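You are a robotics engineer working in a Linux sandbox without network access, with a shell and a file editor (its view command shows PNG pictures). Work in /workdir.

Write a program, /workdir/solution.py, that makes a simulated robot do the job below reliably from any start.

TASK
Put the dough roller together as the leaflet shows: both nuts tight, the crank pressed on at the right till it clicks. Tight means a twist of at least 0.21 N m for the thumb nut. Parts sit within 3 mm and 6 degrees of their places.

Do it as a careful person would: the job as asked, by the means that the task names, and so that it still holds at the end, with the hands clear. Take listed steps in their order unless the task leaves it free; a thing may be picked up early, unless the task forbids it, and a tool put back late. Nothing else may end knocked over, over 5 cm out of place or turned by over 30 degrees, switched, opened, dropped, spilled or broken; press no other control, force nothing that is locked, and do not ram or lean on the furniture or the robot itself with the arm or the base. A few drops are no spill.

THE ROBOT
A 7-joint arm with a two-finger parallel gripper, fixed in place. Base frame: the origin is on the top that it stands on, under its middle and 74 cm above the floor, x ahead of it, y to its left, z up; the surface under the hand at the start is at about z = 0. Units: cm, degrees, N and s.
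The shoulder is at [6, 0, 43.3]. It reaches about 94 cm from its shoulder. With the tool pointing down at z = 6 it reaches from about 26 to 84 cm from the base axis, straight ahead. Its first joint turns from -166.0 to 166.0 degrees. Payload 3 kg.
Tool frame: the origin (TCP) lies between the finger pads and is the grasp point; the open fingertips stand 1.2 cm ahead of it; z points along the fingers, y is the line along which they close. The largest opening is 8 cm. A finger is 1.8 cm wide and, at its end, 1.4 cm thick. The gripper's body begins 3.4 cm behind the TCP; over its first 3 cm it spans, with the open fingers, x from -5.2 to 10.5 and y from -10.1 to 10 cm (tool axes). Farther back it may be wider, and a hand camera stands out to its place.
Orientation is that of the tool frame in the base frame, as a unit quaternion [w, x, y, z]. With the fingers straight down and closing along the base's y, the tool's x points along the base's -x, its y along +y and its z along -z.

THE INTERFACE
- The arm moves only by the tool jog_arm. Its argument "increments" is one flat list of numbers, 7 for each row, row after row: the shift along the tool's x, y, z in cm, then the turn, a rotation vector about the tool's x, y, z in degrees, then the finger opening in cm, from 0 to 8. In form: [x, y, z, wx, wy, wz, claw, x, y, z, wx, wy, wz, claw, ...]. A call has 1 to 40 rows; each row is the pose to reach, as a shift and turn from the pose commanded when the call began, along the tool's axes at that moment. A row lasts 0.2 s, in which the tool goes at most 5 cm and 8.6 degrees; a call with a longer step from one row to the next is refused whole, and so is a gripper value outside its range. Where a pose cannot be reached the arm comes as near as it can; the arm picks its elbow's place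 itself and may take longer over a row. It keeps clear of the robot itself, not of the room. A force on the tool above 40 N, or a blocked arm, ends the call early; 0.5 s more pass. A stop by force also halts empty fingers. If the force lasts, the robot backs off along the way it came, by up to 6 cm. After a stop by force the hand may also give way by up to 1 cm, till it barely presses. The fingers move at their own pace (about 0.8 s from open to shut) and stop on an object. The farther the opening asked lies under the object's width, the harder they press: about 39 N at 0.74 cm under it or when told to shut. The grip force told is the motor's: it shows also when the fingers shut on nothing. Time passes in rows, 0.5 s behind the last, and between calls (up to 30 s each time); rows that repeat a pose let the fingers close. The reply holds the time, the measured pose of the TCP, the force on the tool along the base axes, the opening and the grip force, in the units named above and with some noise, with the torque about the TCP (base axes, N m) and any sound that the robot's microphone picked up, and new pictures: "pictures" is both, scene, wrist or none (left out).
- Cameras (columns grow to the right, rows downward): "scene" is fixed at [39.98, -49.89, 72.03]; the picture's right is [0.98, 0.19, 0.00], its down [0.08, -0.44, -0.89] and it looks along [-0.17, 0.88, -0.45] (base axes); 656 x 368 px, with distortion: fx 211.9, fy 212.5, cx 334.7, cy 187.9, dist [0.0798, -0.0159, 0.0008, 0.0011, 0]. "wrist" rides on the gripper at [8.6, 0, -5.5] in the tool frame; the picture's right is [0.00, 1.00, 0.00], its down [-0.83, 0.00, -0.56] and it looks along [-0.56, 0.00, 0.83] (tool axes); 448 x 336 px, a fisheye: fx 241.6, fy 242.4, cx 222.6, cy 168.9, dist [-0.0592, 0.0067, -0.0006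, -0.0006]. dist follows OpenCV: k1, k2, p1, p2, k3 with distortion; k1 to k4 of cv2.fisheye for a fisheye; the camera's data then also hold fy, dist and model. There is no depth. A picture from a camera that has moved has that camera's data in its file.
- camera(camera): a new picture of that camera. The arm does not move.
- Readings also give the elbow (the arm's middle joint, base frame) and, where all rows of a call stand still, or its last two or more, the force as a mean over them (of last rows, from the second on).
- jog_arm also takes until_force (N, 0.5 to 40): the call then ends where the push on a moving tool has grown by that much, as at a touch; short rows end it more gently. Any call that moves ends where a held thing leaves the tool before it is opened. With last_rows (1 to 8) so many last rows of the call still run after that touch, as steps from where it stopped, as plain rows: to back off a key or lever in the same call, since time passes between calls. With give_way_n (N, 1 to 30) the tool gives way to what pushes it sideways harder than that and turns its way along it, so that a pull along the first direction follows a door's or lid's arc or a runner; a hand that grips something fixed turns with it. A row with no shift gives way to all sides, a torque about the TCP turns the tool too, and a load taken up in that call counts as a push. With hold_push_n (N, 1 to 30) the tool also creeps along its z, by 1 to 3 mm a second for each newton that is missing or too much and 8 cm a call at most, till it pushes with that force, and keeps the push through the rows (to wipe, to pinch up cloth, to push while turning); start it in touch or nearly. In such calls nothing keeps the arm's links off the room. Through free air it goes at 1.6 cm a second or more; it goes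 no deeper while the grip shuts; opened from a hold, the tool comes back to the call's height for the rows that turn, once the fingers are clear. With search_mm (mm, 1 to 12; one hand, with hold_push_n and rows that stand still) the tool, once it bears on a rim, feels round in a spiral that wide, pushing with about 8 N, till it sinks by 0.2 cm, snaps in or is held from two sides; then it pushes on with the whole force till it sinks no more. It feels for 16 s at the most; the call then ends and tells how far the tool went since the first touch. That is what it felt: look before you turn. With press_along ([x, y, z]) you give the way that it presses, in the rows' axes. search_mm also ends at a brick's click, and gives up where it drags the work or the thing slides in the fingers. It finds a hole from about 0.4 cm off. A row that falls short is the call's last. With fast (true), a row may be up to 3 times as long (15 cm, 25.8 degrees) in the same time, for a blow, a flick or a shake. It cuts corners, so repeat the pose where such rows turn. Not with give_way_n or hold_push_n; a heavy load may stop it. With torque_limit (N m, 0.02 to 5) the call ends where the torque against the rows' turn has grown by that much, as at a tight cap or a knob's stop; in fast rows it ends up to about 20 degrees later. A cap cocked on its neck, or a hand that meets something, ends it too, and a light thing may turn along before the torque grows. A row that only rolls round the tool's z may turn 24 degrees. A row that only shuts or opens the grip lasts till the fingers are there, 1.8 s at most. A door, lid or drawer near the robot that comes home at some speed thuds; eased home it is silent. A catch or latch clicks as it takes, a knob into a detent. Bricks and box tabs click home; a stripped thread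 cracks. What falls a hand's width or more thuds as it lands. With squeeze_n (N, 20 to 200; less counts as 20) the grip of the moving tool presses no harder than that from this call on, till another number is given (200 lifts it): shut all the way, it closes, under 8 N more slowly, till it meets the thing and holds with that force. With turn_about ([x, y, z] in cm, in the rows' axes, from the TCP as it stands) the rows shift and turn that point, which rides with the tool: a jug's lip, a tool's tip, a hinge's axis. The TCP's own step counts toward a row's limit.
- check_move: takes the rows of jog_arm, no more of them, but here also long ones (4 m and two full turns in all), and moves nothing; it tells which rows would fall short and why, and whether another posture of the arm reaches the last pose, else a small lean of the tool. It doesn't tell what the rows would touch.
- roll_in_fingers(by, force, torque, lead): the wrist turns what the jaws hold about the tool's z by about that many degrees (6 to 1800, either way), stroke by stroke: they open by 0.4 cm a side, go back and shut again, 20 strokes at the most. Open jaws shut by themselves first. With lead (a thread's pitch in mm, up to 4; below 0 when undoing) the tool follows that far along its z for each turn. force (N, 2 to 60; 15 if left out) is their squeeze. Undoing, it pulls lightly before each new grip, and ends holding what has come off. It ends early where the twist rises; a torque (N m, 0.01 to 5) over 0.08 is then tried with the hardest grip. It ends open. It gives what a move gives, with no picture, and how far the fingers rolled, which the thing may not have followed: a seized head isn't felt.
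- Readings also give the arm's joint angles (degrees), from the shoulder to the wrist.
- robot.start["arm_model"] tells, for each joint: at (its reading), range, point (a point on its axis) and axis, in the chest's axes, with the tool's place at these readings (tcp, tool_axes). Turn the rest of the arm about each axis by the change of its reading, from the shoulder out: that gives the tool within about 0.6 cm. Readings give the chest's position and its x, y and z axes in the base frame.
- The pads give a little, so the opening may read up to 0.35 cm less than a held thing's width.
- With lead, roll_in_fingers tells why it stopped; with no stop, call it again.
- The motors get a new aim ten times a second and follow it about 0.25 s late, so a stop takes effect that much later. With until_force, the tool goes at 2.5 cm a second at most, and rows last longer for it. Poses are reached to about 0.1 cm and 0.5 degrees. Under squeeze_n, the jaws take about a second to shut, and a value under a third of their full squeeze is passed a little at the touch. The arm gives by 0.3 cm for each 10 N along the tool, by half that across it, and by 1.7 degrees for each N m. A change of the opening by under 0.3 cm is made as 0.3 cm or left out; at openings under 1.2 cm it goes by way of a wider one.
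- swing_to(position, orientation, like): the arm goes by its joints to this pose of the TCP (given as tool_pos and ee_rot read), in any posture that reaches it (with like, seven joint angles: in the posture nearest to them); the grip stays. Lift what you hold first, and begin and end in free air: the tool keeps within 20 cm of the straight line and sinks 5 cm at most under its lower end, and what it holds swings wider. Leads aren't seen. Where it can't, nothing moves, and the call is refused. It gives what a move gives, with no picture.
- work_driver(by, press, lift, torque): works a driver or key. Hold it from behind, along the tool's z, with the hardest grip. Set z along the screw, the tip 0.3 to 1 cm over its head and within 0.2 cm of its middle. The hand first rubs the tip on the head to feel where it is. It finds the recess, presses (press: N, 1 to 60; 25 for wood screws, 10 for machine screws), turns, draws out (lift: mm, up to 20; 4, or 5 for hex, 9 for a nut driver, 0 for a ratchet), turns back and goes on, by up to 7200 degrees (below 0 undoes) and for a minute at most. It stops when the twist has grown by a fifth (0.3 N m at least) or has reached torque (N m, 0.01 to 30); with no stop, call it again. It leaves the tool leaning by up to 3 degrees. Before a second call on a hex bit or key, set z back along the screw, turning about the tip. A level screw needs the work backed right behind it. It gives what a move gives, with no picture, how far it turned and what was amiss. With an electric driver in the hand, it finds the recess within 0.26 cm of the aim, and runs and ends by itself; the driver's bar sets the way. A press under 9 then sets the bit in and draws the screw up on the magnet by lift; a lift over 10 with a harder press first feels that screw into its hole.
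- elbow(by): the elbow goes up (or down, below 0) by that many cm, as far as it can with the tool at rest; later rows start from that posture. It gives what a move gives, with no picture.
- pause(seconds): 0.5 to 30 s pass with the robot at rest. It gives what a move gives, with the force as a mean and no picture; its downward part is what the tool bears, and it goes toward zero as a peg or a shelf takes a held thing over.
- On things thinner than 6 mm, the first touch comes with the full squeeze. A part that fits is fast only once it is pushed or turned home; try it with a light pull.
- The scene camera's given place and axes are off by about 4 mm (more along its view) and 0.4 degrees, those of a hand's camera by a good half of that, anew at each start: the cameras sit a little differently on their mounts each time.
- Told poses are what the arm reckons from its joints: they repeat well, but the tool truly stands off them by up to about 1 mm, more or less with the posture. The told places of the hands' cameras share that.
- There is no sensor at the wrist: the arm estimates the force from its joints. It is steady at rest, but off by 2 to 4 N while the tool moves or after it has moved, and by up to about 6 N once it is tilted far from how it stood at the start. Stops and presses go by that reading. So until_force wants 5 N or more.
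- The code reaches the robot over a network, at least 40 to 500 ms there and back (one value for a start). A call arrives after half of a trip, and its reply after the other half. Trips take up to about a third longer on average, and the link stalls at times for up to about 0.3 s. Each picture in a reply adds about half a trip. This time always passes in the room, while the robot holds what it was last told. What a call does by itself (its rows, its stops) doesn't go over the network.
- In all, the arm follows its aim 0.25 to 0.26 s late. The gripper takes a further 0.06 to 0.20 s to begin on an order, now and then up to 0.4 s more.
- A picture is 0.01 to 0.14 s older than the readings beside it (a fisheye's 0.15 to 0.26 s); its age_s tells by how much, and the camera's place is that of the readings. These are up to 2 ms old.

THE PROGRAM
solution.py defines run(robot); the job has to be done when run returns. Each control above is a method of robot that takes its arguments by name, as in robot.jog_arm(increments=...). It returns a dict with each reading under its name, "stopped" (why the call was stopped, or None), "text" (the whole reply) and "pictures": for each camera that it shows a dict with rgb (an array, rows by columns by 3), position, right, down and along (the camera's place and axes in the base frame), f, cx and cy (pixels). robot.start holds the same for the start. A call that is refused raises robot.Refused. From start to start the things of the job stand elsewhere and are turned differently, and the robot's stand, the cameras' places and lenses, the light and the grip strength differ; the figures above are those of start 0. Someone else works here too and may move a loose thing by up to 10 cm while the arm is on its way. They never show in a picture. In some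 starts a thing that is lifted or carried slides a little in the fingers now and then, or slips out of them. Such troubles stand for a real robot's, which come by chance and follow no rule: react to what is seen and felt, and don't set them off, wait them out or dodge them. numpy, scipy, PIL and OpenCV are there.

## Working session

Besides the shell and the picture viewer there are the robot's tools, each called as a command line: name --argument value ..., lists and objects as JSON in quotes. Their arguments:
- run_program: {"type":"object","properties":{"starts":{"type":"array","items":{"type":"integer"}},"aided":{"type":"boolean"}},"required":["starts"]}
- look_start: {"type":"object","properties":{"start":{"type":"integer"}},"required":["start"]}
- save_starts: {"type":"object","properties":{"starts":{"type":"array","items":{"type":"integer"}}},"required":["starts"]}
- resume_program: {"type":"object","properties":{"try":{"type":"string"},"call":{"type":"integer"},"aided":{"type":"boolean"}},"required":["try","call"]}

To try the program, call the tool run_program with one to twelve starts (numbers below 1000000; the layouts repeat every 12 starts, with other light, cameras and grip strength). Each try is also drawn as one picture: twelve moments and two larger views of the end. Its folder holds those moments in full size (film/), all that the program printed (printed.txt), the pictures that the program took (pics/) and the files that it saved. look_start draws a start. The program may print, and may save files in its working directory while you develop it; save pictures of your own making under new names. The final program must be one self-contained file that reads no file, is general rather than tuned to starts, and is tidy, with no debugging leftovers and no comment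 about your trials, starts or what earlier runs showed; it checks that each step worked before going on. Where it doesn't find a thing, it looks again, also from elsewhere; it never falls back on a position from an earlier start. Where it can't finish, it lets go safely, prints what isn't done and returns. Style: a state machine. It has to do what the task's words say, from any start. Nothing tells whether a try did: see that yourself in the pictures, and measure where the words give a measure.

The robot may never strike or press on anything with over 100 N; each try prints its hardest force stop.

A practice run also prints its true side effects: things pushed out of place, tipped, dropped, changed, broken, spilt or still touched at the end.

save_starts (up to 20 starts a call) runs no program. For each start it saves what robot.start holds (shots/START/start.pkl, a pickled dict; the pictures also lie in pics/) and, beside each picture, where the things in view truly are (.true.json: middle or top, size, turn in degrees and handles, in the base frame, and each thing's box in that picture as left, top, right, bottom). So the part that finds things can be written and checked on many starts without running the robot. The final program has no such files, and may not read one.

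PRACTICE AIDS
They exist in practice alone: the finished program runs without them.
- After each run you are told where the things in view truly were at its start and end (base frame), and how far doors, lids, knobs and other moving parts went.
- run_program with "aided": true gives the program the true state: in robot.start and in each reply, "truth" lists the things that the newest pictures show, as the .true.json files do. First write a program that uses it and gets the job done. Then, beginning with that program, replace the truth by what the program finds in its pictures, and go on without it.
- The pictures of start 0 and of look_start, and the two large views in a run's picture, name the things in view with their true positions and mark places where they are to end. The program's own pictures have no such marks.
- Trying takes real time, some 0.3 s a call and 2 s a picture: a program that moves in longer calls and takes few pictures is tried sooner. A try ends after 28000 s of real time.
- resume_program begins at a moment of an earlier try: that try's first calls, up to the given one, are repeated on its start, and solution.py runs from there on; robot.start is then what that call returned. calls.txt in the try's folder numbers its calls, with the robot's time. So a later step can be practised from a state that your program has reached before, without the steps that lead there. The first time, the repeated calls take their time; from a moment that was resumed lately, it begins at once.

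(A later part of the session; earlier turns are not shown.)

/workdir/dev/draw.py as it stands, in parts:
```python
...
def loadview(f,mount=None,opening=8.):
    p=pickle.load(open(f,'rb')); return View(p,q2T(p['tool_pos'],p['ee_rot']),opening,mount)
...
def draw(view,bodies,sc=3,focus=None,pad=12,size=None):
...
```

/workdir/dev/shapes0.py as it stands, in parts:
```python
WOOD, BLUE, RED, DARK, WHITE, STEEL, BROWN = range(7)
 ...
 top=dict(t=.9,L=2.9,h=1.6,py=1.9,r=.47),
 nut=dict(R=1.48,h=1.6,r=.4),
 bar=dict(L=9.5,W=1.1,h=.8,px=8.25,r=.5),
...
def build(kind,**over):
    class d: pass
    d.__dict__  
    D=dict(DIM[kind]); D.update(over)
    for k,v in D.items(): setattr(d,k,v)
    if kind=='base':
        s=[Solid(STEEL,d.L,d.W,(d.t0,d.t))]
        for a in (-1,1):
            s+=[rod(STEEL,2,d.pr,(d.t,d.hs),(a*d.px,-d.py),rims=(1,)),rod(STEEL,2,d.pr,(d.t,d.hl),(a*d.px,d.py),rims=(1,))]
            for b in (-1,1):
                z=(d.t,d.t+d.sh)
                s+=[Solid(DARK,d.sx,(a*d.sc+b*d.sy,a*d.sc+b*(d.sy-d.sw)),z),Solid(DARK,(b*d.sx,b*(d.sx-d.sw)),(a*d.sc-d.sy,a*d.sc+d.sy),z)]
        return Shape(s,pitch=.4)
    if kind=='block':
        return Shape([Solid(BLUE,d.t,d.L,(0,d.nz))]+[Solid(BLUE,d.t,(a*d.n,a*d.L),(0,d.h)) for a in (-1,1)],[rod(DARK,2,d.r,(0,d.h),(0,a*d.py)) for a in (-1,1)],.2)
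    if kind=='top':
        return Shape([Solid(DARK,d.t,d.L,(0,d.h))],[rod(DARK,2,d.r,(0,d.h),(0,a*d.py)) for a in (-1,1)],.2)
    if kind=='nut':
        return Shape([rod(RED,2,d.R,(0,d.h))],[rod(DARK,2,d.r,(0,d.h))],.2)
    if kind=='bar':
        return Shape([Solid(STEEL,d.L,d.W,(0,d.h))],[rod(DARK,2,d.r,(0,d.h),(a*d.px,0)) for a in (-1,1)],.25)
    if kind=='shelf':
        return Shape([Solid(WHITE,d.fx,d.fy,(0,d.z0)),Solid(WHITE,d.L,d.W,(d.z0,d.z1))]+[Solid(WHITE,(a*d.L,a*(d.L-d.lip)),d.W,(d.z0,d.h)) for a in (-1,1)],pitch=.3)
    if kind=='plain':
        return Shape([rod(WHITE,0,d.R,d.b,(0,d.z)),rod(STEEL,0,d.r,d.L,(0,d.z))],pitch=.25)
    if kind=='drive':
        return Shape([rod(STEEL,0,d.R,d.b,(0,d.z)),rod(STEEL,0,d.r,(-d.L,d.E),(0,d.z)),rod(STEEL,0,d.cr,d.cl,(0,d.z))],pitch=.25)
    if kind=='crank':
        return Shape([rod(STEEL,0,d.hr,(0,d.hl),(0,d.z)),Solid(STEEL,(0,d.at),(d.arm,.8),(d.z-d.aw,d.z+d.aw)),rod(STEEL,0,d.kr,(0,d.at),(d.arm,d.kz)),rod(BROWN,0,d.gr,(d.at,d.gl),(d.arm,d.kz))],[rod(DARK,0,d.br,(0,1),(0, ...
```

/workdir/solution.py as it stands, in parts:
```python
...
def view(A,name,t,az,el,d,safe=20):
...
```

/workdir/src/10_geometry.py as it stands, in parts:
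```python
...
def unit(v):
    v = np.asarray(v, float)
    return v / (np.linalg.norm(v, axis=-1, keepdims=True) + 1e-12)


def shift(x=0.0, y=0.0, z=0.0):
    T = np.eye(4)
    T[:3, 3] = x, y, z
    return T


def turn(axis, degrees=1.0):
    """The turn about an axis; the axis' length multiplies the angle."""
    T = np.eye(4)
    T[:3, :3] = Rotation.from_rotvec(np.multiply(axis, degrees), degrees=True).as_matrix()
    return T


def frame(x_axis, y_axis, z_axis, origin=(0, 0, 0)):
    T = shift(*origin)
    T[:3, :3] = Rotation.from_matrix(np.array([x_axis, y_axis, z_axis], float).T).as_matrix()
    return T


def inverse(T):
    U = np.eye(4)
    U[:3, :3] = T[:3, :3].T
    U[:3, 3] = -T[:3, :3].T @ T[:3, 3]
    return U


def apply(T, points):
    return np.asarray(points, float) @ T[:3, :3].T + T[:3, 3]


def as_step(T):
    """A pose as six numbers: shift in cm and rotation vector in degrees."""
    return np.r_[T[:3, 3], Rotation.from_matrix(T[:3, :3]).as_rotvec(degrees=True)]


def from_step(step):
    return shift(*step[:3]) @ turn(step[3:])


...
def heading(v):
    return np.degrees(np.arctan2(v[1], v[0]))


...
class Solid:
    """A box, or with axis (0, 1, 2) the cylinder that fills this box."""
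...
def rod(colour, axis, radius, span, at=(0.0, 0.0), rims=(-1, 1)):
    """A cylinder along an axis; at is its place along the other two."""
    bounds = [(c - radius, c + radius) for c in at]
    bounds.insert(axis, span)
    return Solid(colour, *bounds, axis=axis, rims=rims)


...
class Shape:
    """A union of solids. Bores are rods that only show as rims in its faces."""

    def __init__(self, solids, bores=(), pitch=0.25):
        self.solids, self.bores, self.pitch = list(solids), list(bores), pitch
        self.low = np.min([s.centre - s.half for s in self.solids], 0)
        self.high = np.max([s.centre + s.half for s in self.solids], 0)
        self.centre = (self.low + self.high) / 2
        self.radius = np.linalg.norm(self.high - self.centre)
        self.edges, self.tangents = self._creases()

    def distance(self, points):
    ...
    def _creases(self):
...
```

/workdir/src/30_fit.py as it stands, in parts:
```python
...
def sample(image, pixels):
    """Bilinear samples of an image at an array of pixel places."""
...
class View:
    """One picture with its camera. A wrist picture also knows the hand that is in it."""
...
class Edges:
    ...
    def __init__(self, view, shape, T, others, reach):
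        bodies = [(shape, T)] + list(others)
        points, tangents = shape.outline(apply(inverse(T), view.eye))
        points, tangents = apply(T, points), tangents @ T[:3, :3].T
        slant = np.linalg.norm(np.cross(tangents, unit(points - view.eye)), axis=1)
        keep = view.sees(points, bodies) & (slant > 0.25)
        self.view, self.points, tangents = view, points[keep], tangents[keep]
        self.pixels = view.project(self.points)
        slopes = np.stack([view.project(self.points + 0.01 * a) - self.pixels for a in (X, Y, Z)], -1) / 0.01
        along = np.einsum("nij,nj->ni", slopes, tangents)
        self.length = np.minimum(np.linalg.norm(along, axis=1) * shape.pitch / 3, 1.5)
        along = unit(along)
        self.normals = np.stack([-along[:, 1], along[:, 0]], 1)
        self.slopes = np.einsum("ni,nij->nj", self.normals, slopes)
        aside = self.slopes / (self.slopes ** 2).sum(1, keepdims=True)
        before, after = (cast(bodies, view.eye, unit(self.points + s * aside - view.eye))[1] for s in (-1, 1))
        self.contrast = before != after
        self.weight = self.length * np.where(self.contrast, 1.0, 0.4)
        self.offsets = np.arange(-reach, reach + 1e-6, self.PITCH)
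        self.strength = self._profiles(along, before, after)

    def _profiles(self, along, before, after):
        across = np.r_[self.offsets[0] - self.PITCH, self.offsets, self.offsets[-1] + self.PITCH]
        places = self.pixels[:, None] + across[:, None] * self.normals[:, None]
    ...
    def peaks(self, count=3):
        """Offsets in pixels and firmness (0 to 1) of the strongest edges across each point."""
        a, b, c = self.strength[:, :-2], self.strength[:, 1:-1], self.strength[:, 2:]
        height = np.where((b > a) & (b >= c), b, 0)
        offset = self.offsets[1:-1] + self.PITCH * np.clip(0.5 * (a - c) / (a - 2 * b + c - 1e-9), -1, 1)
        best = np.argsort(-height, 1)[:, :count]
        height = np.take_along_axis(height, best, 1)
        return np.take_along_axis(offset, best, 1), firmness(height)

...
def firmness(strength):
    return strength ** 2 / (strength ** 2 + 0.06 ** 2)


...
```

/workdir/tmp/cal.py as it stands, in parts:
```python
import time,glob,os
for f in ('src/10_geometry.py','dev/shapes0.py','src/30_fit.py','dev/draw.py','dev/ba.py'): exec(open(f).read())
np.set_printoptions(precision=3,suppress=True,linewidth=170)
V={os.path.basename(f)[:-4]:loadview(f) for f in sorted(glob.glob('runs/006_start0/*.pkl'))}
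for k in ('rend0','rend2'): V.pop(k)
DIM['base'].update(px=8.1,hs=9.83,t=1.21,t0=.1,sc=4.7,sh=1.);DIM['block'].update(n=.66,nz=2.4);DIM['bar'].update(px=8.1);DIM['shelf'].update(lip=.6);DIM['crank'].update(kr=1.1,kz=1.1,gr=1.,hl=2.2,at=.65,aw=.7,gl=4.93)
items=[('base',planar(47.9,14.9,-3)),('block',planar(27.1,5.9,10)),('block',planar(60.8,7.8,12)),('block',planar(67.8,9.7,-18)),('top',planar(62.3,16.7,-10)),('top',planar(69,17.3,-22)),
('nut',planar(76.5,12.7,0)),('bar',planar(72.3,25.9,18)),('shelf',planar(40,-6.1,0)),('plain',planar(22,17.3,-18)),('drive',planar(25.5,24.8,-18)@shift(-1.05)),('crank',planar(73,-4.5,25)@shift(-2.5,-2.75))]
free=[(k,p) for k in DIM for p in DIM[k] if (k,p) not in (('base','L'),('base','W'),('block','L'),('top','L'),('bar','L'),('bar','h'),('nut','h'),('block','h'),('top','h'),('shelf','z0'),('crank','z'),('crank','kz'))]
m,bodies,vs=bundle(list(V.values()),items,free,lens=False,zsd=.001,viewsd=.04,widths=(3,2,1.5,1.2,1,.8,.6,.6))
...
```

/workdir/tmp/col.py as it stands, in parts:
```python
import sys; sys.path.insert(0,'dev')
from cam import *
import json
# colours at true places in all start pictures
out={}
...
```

View /workdir/tmp/a.png

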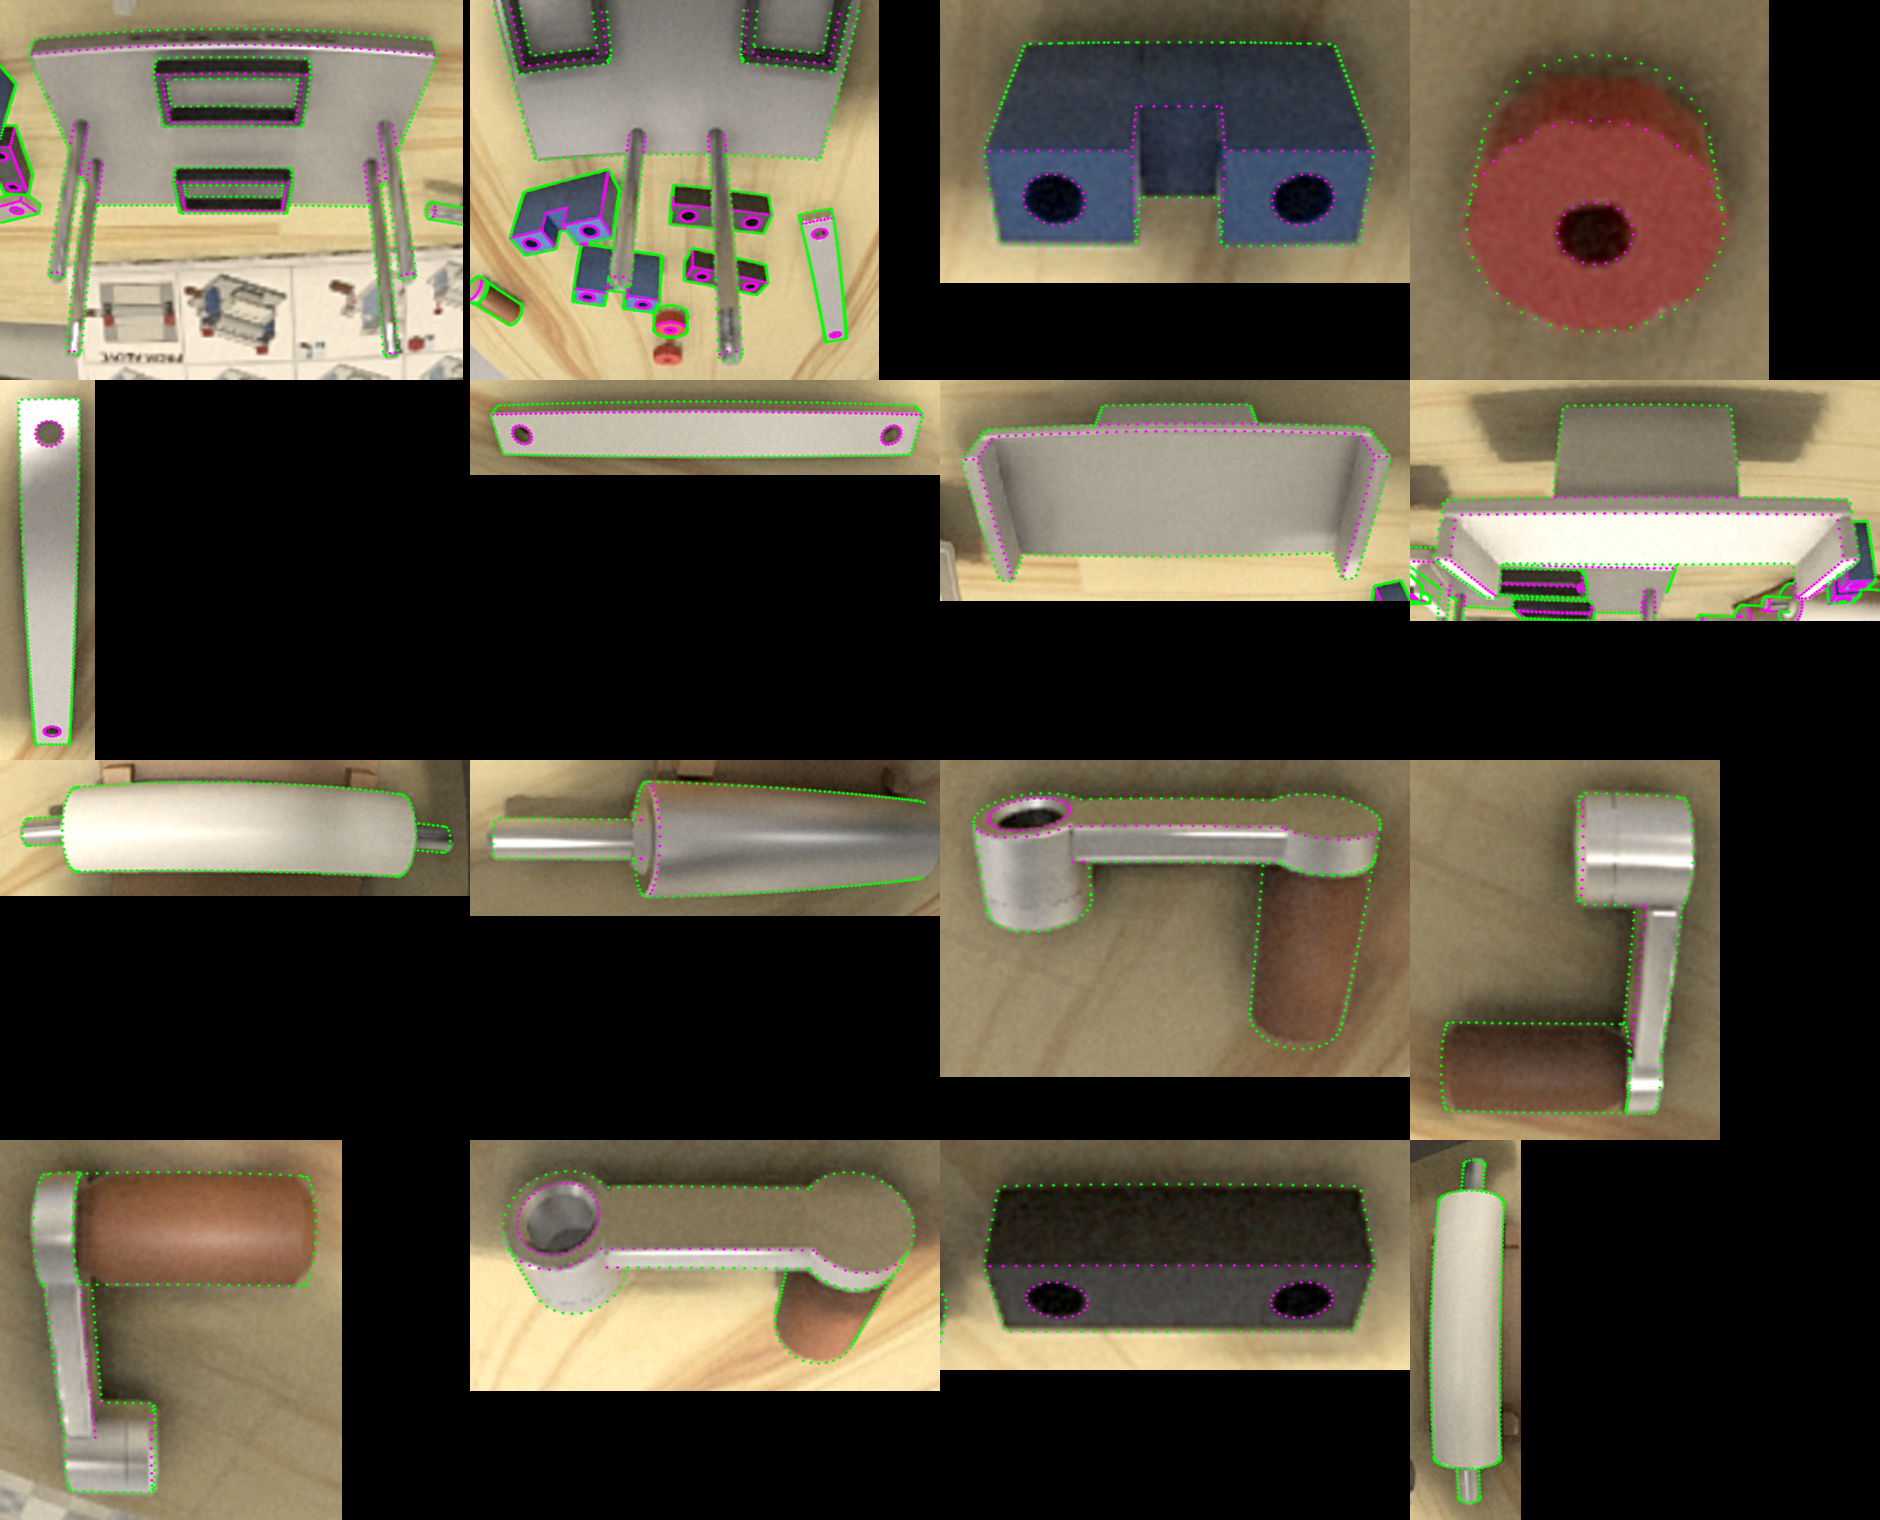

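```bash
cd /workdir; python3 - <<'E'
s=open('dev/shapes0.py').read()
s=s.replace("Shape([rod(RED,2,d.R,(0,d.h))]","Shape([rod(RED,2,d.R,(d.z0,d.h)),rod(RED,2,d.b,(0,d.h-.1))]").replace("nut=dict(R=1.48,","nut=dict(z0=.4,b=.8,R=1.48,")
open('dev/shapes0.py','w').write(s)
s=open('tmp/cal.py').read()
s=s.replace("DIM['base'].update(px=8.1,hs=9.83,t=1.21,t0=.1","import sys\nG=float(sys.argv[1])\nfor v in V.values(): v.smooth=cv2.GaussianBlur((255*((v.rgb.astype(np.float32)+10)/190)**G).astype(np.float32),(0,0),.6)\nDIM['base'].update(px=8.1,hs=9.93,t=1.31,t0=.3").replace("('nut','h')","('nut','h'),('nut','b'),('drive','cl')")
open('tmp/cal.py','w').write(s)
E
for g in 1.6 2.2; do python3 tmp/cal.py $g | grep -v count | grep -v '^[a-z]* \['; done
cat > tmp/f.py <<'E'
for f in ('src/10_geometry.py','dev/shapes0.py','src/30_fit.py','dev/draw.py'): exec(open(f).read())
m=from_step([ 0.045,-0.037,0.148,-0.092,0.237,-0.116])
ims=[]
for n in ('runs/006_start0/base6.pkl','runs/004_start0/leaf5.pkl'):
    v=loadview(n,m); h=v.hand; v.hand=[]
    ims.append(draw(v,[(Shape(h[0][0].solids,pitch=.15),h[0][1])],sc=4)[780:,:])
cv2.imwrite('tmp/a.png',np.vstack(ims))
E
python3 tmp/f.py
```

```text
rms 0.348882451599754 mount [ 0.045 -0.04   0.145 -0.105  0.238 -0.108] lens,bias [ 0.     0.    -0.     0.119]
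base.t0=-0.111(0.011) base.t=1.367(0.007) base.px=8.114(0.005) base.py=1.906(0.004) base.pr=0.393(0.003) base.hs=9.985(0.026) base.hl=12.829(0.021) base.sx=3.461(0.005) base.sy=1.974(0.005) base.sc=4.709(0.004) base.sw=0.361(0.007) base.sh=1.014(0.008) block.t=0.894(0.002) block.n=0.673(0.005) block.nz=2.395(0.017) block.py=1.906(0.006) block.r=0.477(0.004) top.t=0.894(0.002) top.py=1.902(0.006) top.r=0.479(0.004) nut.z0=0.557(0.015) nut.R=1.464(0.005) nut.r=0.427(0.013) bar.W=1.085(0.003) bar.px=8.128(0.014) bar.r=0.494(0.009) shelf.L=6.366(0.007) shelf.W=2.472(0.004) shelf.z1=4.642(0.009) shelf.h=6.074(0.010) shelf.lip=0.533(0.009) shelf.fx=2.990(0.011) shelf.fy=1.428(0.013) plain.R=1.747(0.004) plain.b=6.653(0.010) plain.r=0.581(0.007) plain.L=9.007(0.017) plain.z=2.324(0.010) drive.R=1.607(0.005) drive.b=6.615(0.013) drive.r=0.467(0.005) drive.L=9.098(0.040) drive.E=11.087(0.021) drive.z=2.528(0.011) drive.cr=0.577(0.029) crank.hr=1.061(0.008) crank.hl=1.950(0.013) crank.arm=5.517(0.012) crank.aw=0.661(0.007) crank.at=0.704(0.008) crank.kr=1.095(0.007) crank.gr=1.070(0.005) crank.gl=4.911(0.019) crank.br=0.783(0.011)
views rms [0.038 0.038 0.035 0.014 0.012 0.015]
[-0.     0.     0.006]
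rms 0.35420716237121275 mount [ 0.046 -0.038  0.145 -0.102  0.235 -0.107] lens,bias [ 0.     0.    -0.    -0.073]
base.t0=-0.094(0.011) base.t=1.370(0.007) base.px=8.117(0.005) base.py=1.908(0.004) base.pr=0.393(0.003) base.hs=9.980(0.025) base.hl=12.831(0.020) base.sx=3.460(0.005) base.sy=1.974(0.005) base.sc=4.711(0.004) base.sw=0.359(0.007) base.sh=1.007(0.008) block.t=0.894(0.002) block.n=0.672(0.005) block.nz=2.397(0.018) block.py=1.904(0.006) block.r=0.477(0.004) top.t=0.893(0.003) top.py=1.903(0.007) top.r=0.478(0.005) nut.z0=0.560(0.015) nut.R=1.468(0.005) nut.r=0.429(0.013) bar.W=1.084(0.003) bar.px=8.129(0.014) bar.r=0.493(0.009) shelf.L=6.363(0.007) shelf.W=2.467(0.004) shelf.z1=4.650(0.009) shelf.h=6.079(0.010) shelf.lip=0.530(0.009) shelf.fx=2.992(0.012) shelf.fy=1.427(0.014) plain.R=1.746(0.004) plain.b=6.655(0.010) plain.r=0.525(0.007) plain.L=9.152(0.018) plain.z=2.319(0.010) drive.R=1.583(0.005) drive.b=6.617(0.013) drive.r=0.456(0.005) drive.L=9.087(0.039) drive.E=11.072(0.020) drive.z=2.552(0.011) drive.cr=0.570(0.028) crank.hr=1.073(0.009) crank.hl=1.921(0.013) crank.arm=5.509(0.013) crank.aw=0.660(0.009) crank.at=0.699(0.008) crank.kr=1.095(0.009) crank.gr=1.082(0.005) crank.gl=4.719(0.020) crank.br=0.783(0.011)
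views rms [0.039 0.038 0.035 0.014 0.012 0.015]
[-0.     0.     0.007]
```

View /workdir/tmp/a.png

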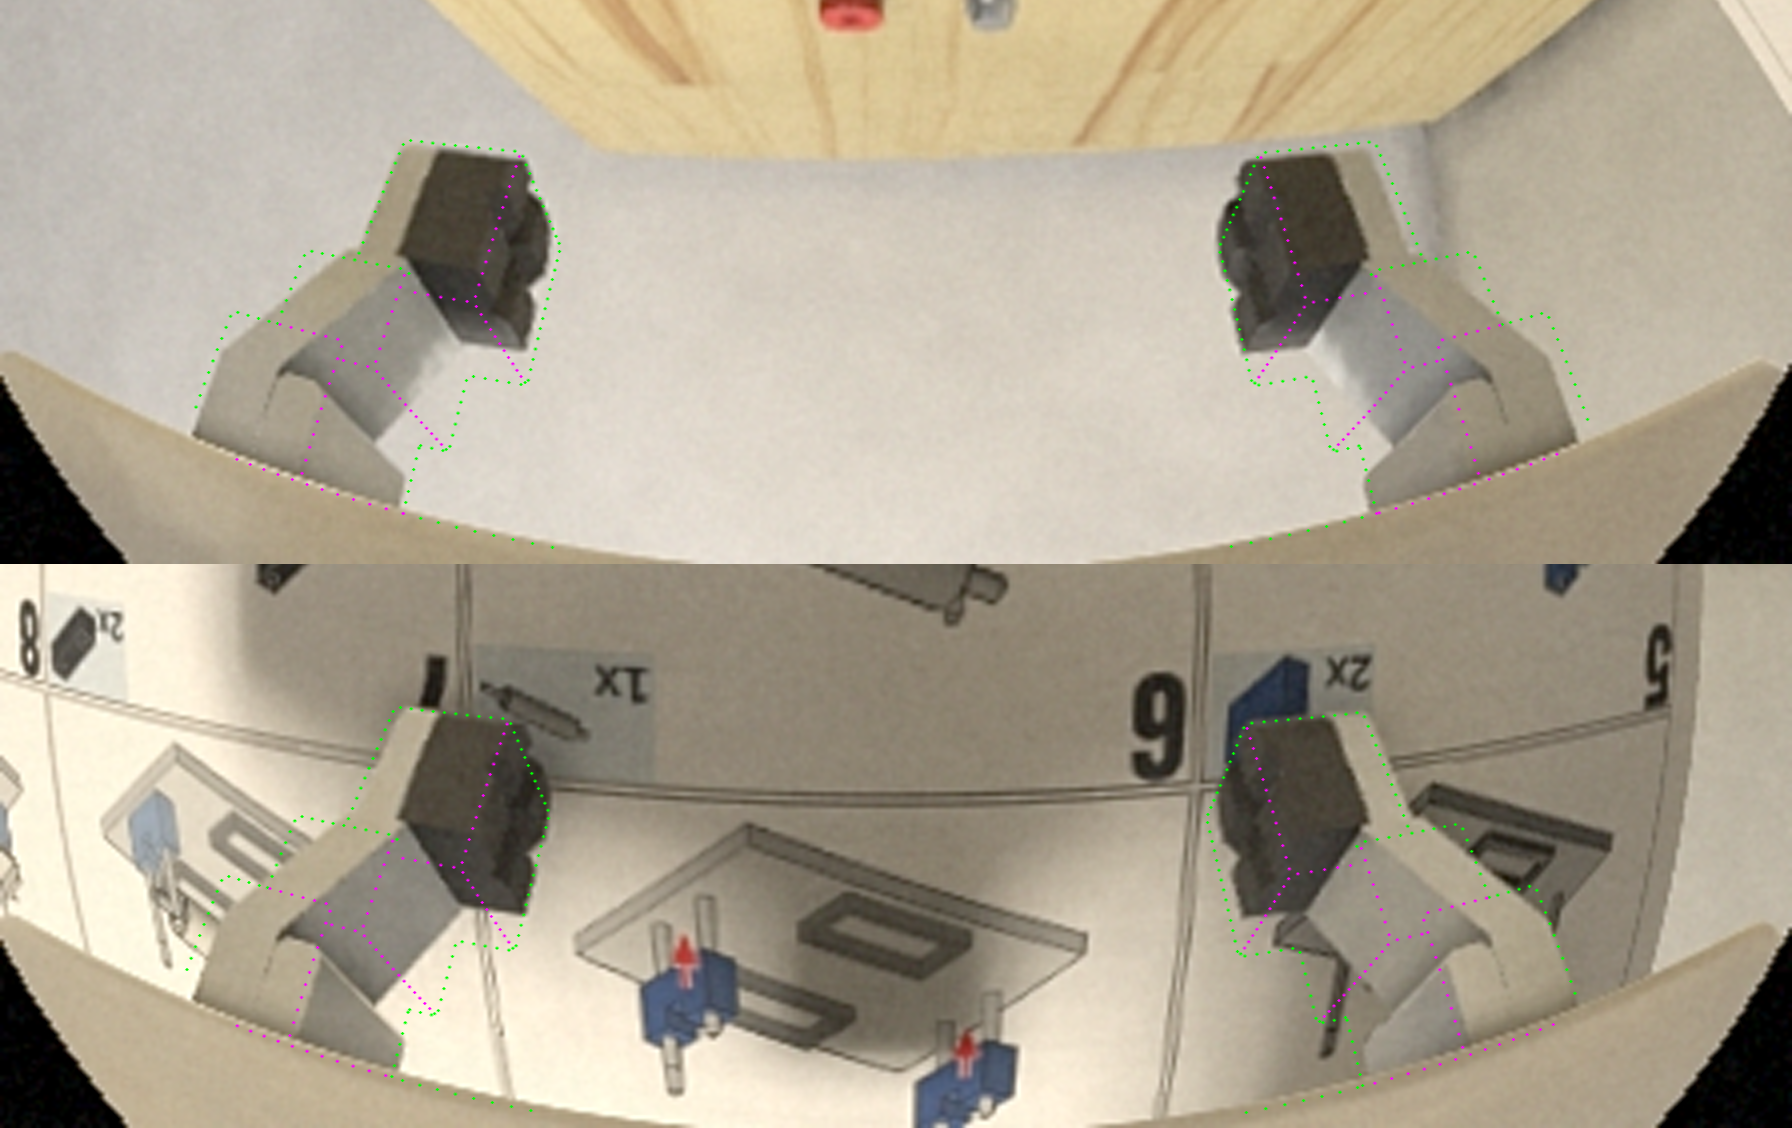

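```bash
cd /workdir; cat > src/20_models.py <<'E'


# ---------------------------------------------------------------- the hand and the kit

WOOD, BLUE, RED, DARK, WHITE, STEEL, BROWN = range(7)
PALETTE = np.array([(190, 170, 122), (55, 85, 150), (200, 65, 60), (55, 55, 55),
                    (225, 225, 220), (170, 170, 170), (135, 85, 58)], float)
SHINY = np.isin(np.arange(len(PALETTE)), (WHITE, STEEL))
OPPONENT = np.array([(1 / 3, 1 / 3, 1 / 3), (-0.6, -0.6, 1.2), (1.0, -1.0, 0.0)], np.float32)
TONE = np.log(PALETTE + 30) @ OPPONENT.T

OPEN = 8.0
PAD_HALF, PAD_TIP = 0.9, 1.0
DOWN = frame(-X, Y, -Z)
CAMERA = frame(Y, (-0.827, 0, -0.562), (-0.562, 0, 0.827), (8.6, 0, -5.5))


def hand_shape(opening):
    """Fingers, body and camera in the tool frame."""
    solids = [Solid(WHITE, 2.1, 10.3, (-5.0, -3.6)), Solid(WHITE, 2.7, 10.4, (-11.3, -5.0)),
              Solid(DARK, (-5.3, -2.4), 1.8, (-8.4, -4.6))]
    for side in (-1, 1):
        for colour, width, inner, outer, span in ((DARK, PAD_HALF, 0.0, 1.45, (-0.8, PAD_TIP)),
                                                  (WHITE, 1.0, 0.9, 2.1, (-2.0, -0.8)),
                                                  (WHITE, 1.05, 1.2, 2.7, (-3.6, -1.8))):
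            solids.append(Solid(colour, width, (side * (opening / 2 + inner), side * (opening / 2 + outer)), span))
    return Shape(solids, edges=False)


CAMERA_BODY = Shape([Solid(DARK, (7.0, 10.9), 1.5, (-8.5, -4.9)), Solid(DARK, (2.5, 7.2), 0.8, (-10.2, -6.9))],
                    edges=False)
ROBOT_STAND = Shape([Solid(DARK, (-20.0, 16.0), 17.0, (7.0, 10.2)), rod(DARK, 2, 14.0, (0.0, 8.0))], edges=False)

POST_X, POST_Y, POST_TOP, PLATE_TOP, SOCKET_Y = 8.1, 1.9, 13.0, 1.4, 4.7
BLOCK_HEIGHT, TOP_HEIGHT, BAR_HEIGHT, AXLE_HEIGHT = 3.7, 1.6, 0.8, 3.0
SHAFT_END = 11.1


def base_shape():
    solids = [Solid(STEEL, 9.5, 7.5, (0.2, PLATE_TOP))]
    rim = (PLATE_TOP, PLATE_TOP + 1.0)
    for a in (-1, 1):
        solids += [rod(STEEL, 2, 0.39, (PLATE_TOP, 10.0), (a * POST_X, -POST_Y), rims=(1,)),
                   rod(STEEL, 2, 0.39, (PLATE_TOP, 12.85), (a * POST_X, POST_Y), rims=(1,))]
        y = a * SOCKET_Y
        for b in (-1, 1):
            solids += [Solid(DARK, 3.47, (y + b * 1.61, y + b * 1.97), rim),
                       Solid(DARK, (b * 3.11, b * 3.47), (y - 1.97, y + 1.97), rim)]
    return Shape(solids, pitch=0.4)


def leaflet_shape():
    return Shape([Solid(WHITE, 21.0, (0.0, 32.0), (-0.3, 0.0))], pitch=0.8)


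def post_holes(height):
    return [rod(DARK, 2, 0.48, (0, height), (0, a * POST_Y)) for a in (-1, 1)]


def roller_shape(colour, right_end):
    return Shape([rod(colour, 0, 1.75, 6.63), rod(STEEL, 0, 0.59, (-9.1, right_end)),
                  rod(STEEL, 0, 0.8, 7.1, rims=())])


BASE_SHAPE = base_shape()
BLOCK_SHAPE = Shape([Solid(BLUE, 0.9, 2.9, (0, 2.4))]
                    + [Solid(BLUE, 0.9, (a * 0.67, a * 2.9), (0, BLOCK_HEIGHT)) for a in (-1, 1)],
                    post_holes(BLOCK_HEIGHT), 0.2)
TOP_SHAPE = Shape([Solid(DARK, 0.9, 2.9, (0, TOP_HEIGHT))], post_holes(TOP_HEIGHT), 0.2)
BAR_SHAPE = Shape([Solid(STEEL, 9.5, 1.1, (0, BAR_HEIGHT))],
                  [rod(DARK, 2, 0.49, (0, BAR_HEIGHT), (a * POST_X, 0)) for a in (-1, 1)])
NUT_SHAPE = Shape([rod(RED, 2, 1.46, (0.55, 1.6)), rod(RED, 2, 0.8, (0, 0.55), rims=())],
                  [rod(DARK, 2, 0.42, (0, 1.6))], 0.15)
SHELF_SHAPE = Shape([Solid(WHITE, 3.0, 1.45, (0, 4.1)), Solid(WHITE, 6.38, 2.48, (4.1, 4.62))]
                    + [Solid(WHITE, (a * 5.84, a * 6.38), 2.48, (4.1, 6.08)) for a in (-1, 1)], pitch=0.3)
PLAIN_SHAPE = roller_shape(WHITE, 9.1)
DRIVE_SHAPE = roller_shape(STEEL, SHAFT_END)
CRANK_SHAPE = Shape([rod(STEEL, 0, 1.08, (0, 1.95)), Solid(STEEL, (0, 0.7), (0.8, 5.5), 0.67),
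                     rod(STEEL, 0, 1.1, (0, 0.7), (5.5, 0)), rod(BROWN, 0, 1.07, (0.7, 4.92), (5.5, 0))],
                    [rod(DARK, 0, 0.78, (0, 1.4), rims=(-1,))], 0.2)
E
python3 - <<'E'
s=open('/workdir/src/10_geometry.py').read()
s=s.replace("def __init__(self, solids, bores=(), pitch=0.25):","def __init__(self, solids, bores=(), pitch=0.25, edges=True):").replace("        self.edges, self.tangents = self._creases()\n","        if edges:\n            self.edges, self.tangents = self._creases()\n")
open('/workdir/src/10_geometry.py','w').write(s)
s=open('/workdir/src/30_fit.py').read()
s=s.replace("""        self.strength = self._profiles(along, before, after)
""","""        self.strength = self._profiles(along, before, after)
        behind, ahead = (sample(view.smooth, self.pixels + s * self.normals).sum(1) for s in (-1.5, 1.5))
        self.bloom = 0.45 * (behind - ahead) / (behind + ahead + 1)  # light bleeds into the darker side
""").replace("return np.take_along_axis(offset, best, 1), firmness(height)","return np.take_along_axis(offset, best, 1) - self.bloom[:, None], firmness(height)")
open('/workdir/src/30_fit.py','w').write(s)
E
cat > src/50_arm.py <<'E'


# ---------------------------------------------------------------- the arm

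def tool_pose(reading):
    w, x, y, z = reading["ee_rot"]
    T = shift(*reading["tool_pos"])
    T[:3, :3] = Rotation.from_quat([x, y, z, w]).as_matrix()
    return T


class Kinematics:
    """The arm's joints as robot.start tells them, kept to postures with the elbow up."""

    MARGIN = 4.0

    def __init__(self, start):
        model = start["arm_model"]
        chest = frame(*start["chest axes"], start["chest position"])
        self.zero = np.array(model["at"])
        self.points, self.axes = apply(chest, model["point"]), unit(model["axis"]) @ chest[:3, :3].T
        self.tool = chest @ frame(*model["tool_axes"], model["tcp"])
        self.low, self.high = np.array(model["range"]).T + [[self.MARGIN], [-self.MARGIN]]
        self.skew = np.cross(np.eye(3), self.axes[:, None])
        self.shoulder = self.points[1]

    def forward(self, joints):
        """The tool's pose, and a point and the axis of each joint."""
        angle = np.radians(joints - self.zero)[:, None, None]
        turns = np.eye(3) + np.sin(angle) * self.skew + (1 - np.cos(angle)) * (self.skew @ self.skew)
        R, t = np.eye(3), np.zeros(3)
        points, axes = np.empty((7, 3)), np.empty((7, 3))
        for i in range(7):
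            points[i], axes[i] = R @ self.points[i] + t, R @ self.axes[i]
            R = R @ turns[i]
            t = points[i] - R @ self.points[i]
        T = shift(*t)
        T[:3, :3] = R
        return T @ self.tool, points, axes

    def track(self, goal, joints, settle=0.0, rounds=40):
        """The joints near these that reach the goal, or None. settle draws the elbow upright."""
        joints = np.array(joints, float)
        for count in range(rounds):
            T, points, axes = self.forward(joints)
            spin = Rotation.from_matrix(goal[:3, :3] @ T[:3, :3].T).as_rotvec()
            error = np.r_[goal[:3, 3] - T[:3, 3], 30 * spin]
            size = np.linalg.norm(error)
            if size < 0.05 and (count > 8 or not settle):
                return joints
            J = np.vstack([np.cross(axes, T[:3, 3] - points).T, 30 * axes.T])
            solve = J.T @ np.linalg.inv(J @ J.T + (0.05 + 0.3 * min(size, 10)) * np.eye(6))
            drift = -settle * np.radians(joints) * [0, 0, 1, 0, 0.15, 0, 0] * (count < 9)
            change = solve @ error * min(1, 15 / (size + 1e-9)) + drift - solve @ (J @ drift)
            joints = np.clip(joints + np.degrees(change), self.low, self.high)
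        return None

    def solve(self, goal):
        """All upright postures for the goal: they differ by a whole turn of the last joint, at most."""
        to_goal = goal[:3, 3] - 10 * goal[:3, 2] - self.shoulder
        far = np.clip((np.hypot(*to_goal[:2]) - 25) / 55, 0, 1)
        seed = np.array([heading(to_goal), 10 + 55 * far, 0, 150 - 95 * far, 0, 30 + 30 * far, 0])
        home = self.forward(seed)[0]
        roll = heading(home[:3, :2].T @ goal[:3, 0])
        for last in sorted((roll, roll - 360), key=lambda a: abs(a + 45)):
            if self.low[6] - 30 < last < self.high[6] + 30:
                joints = self.track(goal, np.clip(seed + last * np.eye(7)[6], self.low, self.high), 0.7)
                if joints is not None and abs(joints[2]) < 50 and abs(joints[4]) < 100:
                    return joints
        return None


class Arm:
    """Moves the tool along poses in the base frame and keeps the newest reading."""

    def __init__(self, robot):
        self.robot, self.reading = robot, robot.start
        self.kinematics = Kinematics(robot.start)
        self.claw = OPEN
        self.mount = np.eye(4)

    @property
    def pose(self):
        return tool_pose(self.reading)

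    @property
    def joints(self):
        return np.array(self.reading["joint angles"], float)

    @property
    def width(self):
        return self.reading["grip_width"]

    def call(self, control, **arguments):
        self.reading = getattr(self.robot, control)(**arguments)
        return self.reading

    def follow(self, poses, claw=None, **options):
        """Runs one row for each pose; returns why it stopped early, or None."""
        self.claw = self.claw if claw is None else float(np.clip(claw, 0, OPEN))
        for first in range(0, len(poses), 40):
            here = inverse(self.pose)
            rows = [np.r_[as_step(here @ T), self.claw] for T in poses[first:first + 40]]
            if self.call("jog_arm", increments=np.round(rows, 4).ravel().tolist(), **options)["stopped"]:
                return self.reading["stopped"]
        return None

    def go(self, goal, claw=None, pace=2.5, rest=1, **options):
        """A straight move at no more than pace cm a row."""
        return self.follow(line(self.pose, goal, pace) + [goal] * rest, claw, **options)

    def look(self):
        reading = self.call("camera", camera="wrist")
        return View(reading["pictures"]["wrist"], self.pose, self.width, self.mount)


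def line(start, goal, pace):
    step = as_step(inverse(start) @ goal)
    count = int(max(np.linalg.norm(step[:3]) / pace, np.linalg.norm(step[3:]) / min(7.0, 6 * pace))) + 1
    return [start @ from_step(step * k / count) for k in range(1, count + 1)]
E
cat > dev/e1.py <<'E'
def run(robot):
    np.set_printoptions(precision=3,suppress=True,linewidth=170)
    A=Arm(robot); K=A.kinematics
    print(as_step(inverse(K.forward(A.joints)[0])@A.pose))
    r=robot.camera(camera='wrist'); print({k:v for k,v in r.items() if k!='pictures'})
    def err(T): return np.r_[A.pose[:3,3]-T[:3,3],as_step(inverse(T)@A.pose)[3:]]
    for T in (shift(50,0,25)@turn(Z,40)@DOWN,shift(70,5,25)@turn(Z,-40)@turn(Y,-20)@DOWN,shift(35,5,25)@turn(Z,-150)@DOWN):
        A.go(T,pace=4,rest=0); print('go',err(T),A.reading['time'],A.joints,K.solve(T))
        for i in range(3):
            A.call('pause',seconds=.5); print(' pause',err(T))
        for i in range(3):
            A.go(T,rest=0); print(' again',err(T))
        for d in ((.03,0,0),(.06,0,0),(.06,.03,0),(.06,.03,-.03),(0,0,0),(0,0,-3),(0,0,0)):
            U=shift(*d)@T; A.go(U,rest=0,pace=.5); print(' nudge',d,err(U),A.reading['force'])
        for d in ((0,0,-3),(0,0,0)):
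            U=shift(*d)@T; A.go(U,rest=0,pace=.3,until_force=6); print(' guarded',d,err(U),A.reading['force'],A.reading['time'])
    print(A.reading['text'])
    print(robot.check_move(increments=[-60,0,0,0,0,0,8,-80,0,10,0,0,0,8]))
    print(robot.check_move(increments=[0,0,0,0,0,170,8,0,0,0,0,0,-170,8]))
E
cat src/10* src/20* src/30* src/50* dev/e1.py > solution.py
```

```text
(no output)
```

run_program --starts '[0]'

```text
start 0: the program ran to its end; ended at 74 s after 51 calls; force stops 0; side effects: none; picture: runs/007_start0/film.png
truly, at the start (base frame, cm): roller base middle [47.9, 14.9, 6.5], turned -3.0 degrees; bearing block middle [27.1, 5.9, 1.9], turned 10.0 degrees; bearing block middle [19.7, -0.2, 1.9], turned 22.0 degrees; bearing block middle [60.8, 7.8, 1.9], turned 12.0 degrees; bearing block middle [67.8, 9.7, 1.9], turned -18.0 degrees; plain roller middle [22.0, 17.3, 2.3], turned 72.0 degrees; drive roller middle [25.5, 24.8, 2.3], turned -108.0 degrees; dough shelf middle [40.0, -6.1, 3.1], turned 0.0 degrees; top block middle [62.3, 16.7, 0.8], turned -10.0 degrees; dough shelf middle [55.9, -2.5, 3.1], turned -13.0 degrees; top block middle [69.0, 17.3, 0.8], turned -22.0 degrees; tie bar middle [72.3, 25.9, 0.4], turned 18.0 degrees; thumb nut middle [83.2, 11.9, 0.8], turned -1.0 degrees; thumb nut middle [76.5, 12.7, 0.8], turned 16.0 degrees; roller crank middle [73.0, -4.5, 1.1], turned 115.0 degrees
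truly, at the end (base frame, cm): roller base middle [47.9, 14.9, 6.5], turned -3.0 degrees; bearing block middle [27.1, 5.9, 1.9], turned 10.0 degrees; bearing block middle [19.7, -0.2, 1.9], turned 22.0 degrees; bearing block middle [60.8, 7.8, 1.9], turned 12.0 degrees; bearing block middle [67.8, 9.7, 1.9], turned -18.0 degrees; plain roller middle [22.0, 17.3, 2.3], turned 72.0 degrees; drive roller middle [25.5, 24.8, 2.3], turned -108.0 degrees; dough shelf middle [40.0, -6.1, 3.1], turned 0.0 degrees; top block middle [62.3, 16.7, 0.8], turned -10.0 degrees; dough shelf middle [55.9, -2.5, 3.1], turned -13.0 degrees; top block middle [69.0, 17.3, 0.8], turned -22.0 degrees; tie bar middle [72.3, 25.9, 0.4], turned 18.0 degrees; thumb nut middle [83.2, 11.9, 0.8], turned -1.0 degrees; thumb nut middle [76.5, 12.7, 0.8], turned 16.0 degrees; roller crank middle [73.0, -4.5, 1.1], turned 115.0 degrees; roller rest middle [23.3, 21.2, 0.8], turned -18.0 degrees
.5]
 guarded (0, 0, -3) [-0.01  -0.07   0.07   0.365  0.031  0.19 ] [0.0, 0.4, 0.4] 45.3
 guarded (0, 0, 0) [-0.01  -0.04  -0.01   0.029  0.14   0.14 ] [-0.1, 0.7, -2.8] 48.1
go [-0.01  -0.09  -0.13   0.162  0.281  0.093] 52.4 [ 136.8   44.6 -110.7  170.1   61.3   48.7  118.9] None
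 pause [ 0.01  -0.09  -0.13   0.221  0.059 -0.128]
 pause [ 0.01  -0.09  -0.13   0.221  0.059 -0.128]
 pause [ 0.01  -0.09  -0.13   0.221  0.059 -0.128]
 again [ 0.     0.02  -0.01   0.221  0.059 -0.128]
 again [ 0.    -0.05   0.07  -0.332 -0.089 -0.128]
 again [ 0.    -0.04  -0.08   0.221  0.059  0.455]
 nudge (0.03, 0, 0) [-0.03  -0.02   0.08   0.     0.    -0.128] [-1.2, -0.8, -1.0]
 nudge (0.06, 0, 0) [ 0.02   0.02  -0.01   0.     0.    -0.128] [0.0, 0.0, -1.9]
 nudge (0.06, 0.03, 0) [ 0.02   0.01  -0.01   0.     0.    -0.128] [0.1, -0.1, -1.8]
 nudge (0.06, 0.03, -0.03) [ 0.02   0.     0.01  -0.03   0.111  0.344] [0.6, -0.2, -0.8]
 nudge (0, 0, 0) [-0.03   0.03  -0.02  -0.14   0.081 -0.158] [0.5, 0.8, -1.3]
 nudge (0, 0, -3) [-0.02   0.02  -0.02  -0.03   0.111 -0.158] [1.0, -0.6, -0.1]
 nudge (0, 0, 0) [ 0.03  -0.04  -0.03  -0.03   0.111 -0.158] [-0.9, 0.7, -2.0]
 guarded (0, 0, -3) [ 0.04   0.06  -0.01   0.148 -0.554  0.204] [0.9, -0.5, 0.5] 70.9
 guarded (0, 0, 0) [-0.03   0.     0.09  -0.111 -0.03   0.204] [1.1, -1.2, -1.3] 73.8
time: 73.8
tool_pos: [34.97, 5.0, 25.09]
ee_rot: [0.001, 0.966, 0.257, 0.0]
force: [1.1, -1.2, -1.3]
torque: [0.09, 0.19, -0.13]
grip_width: 8.0
finger_force: 0.0
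joint angles: [131.6, 57.6, -104.0, 168.8, 69.6, 60.8, 114.2]
elbow: [-5.0, 24.52, 61.9]
joints allow a turn about the tool's z of: [0.0, -350.0]
chest position: [0.0, -0.01, 43.3]
chest axes: [[1.0, 0.0, 0.0], [0.0, 1.0, 0.0], [0.0, 0.0, 1.0]]
{'stopped': None, 'text': 'would fall short: row 1, 2 (row 1: joint 4 at its end (1 is at the shoulder); short by 56.5 cm and 0.0 degrees; another posture of the arm reaches the last pose)', 'would fall short': 'row 1, 2 (row 1: joint 4 at its end (1 is at the shoulder); short by 56.5 cm and 0.0 degrees; another posture of the arm reaches the last pose)', 'pictures': {}}
{'stopped': None, 'text': 'would fall short: row 1, 2 (row 1: joint 2, 7 at its end (1 is at the shoulder); short by 0.0 cm and 159.0 degrees; another posture of the arm reaches the last pose)', 'would fall short': 'row 1, 2 (row 1: joint 2, 7 at its end (1 is at the shoulder); short by 0.0 cm and 159.0 degrees; another posture of the arm reaches the last pose)', 'pictures': {}}
```

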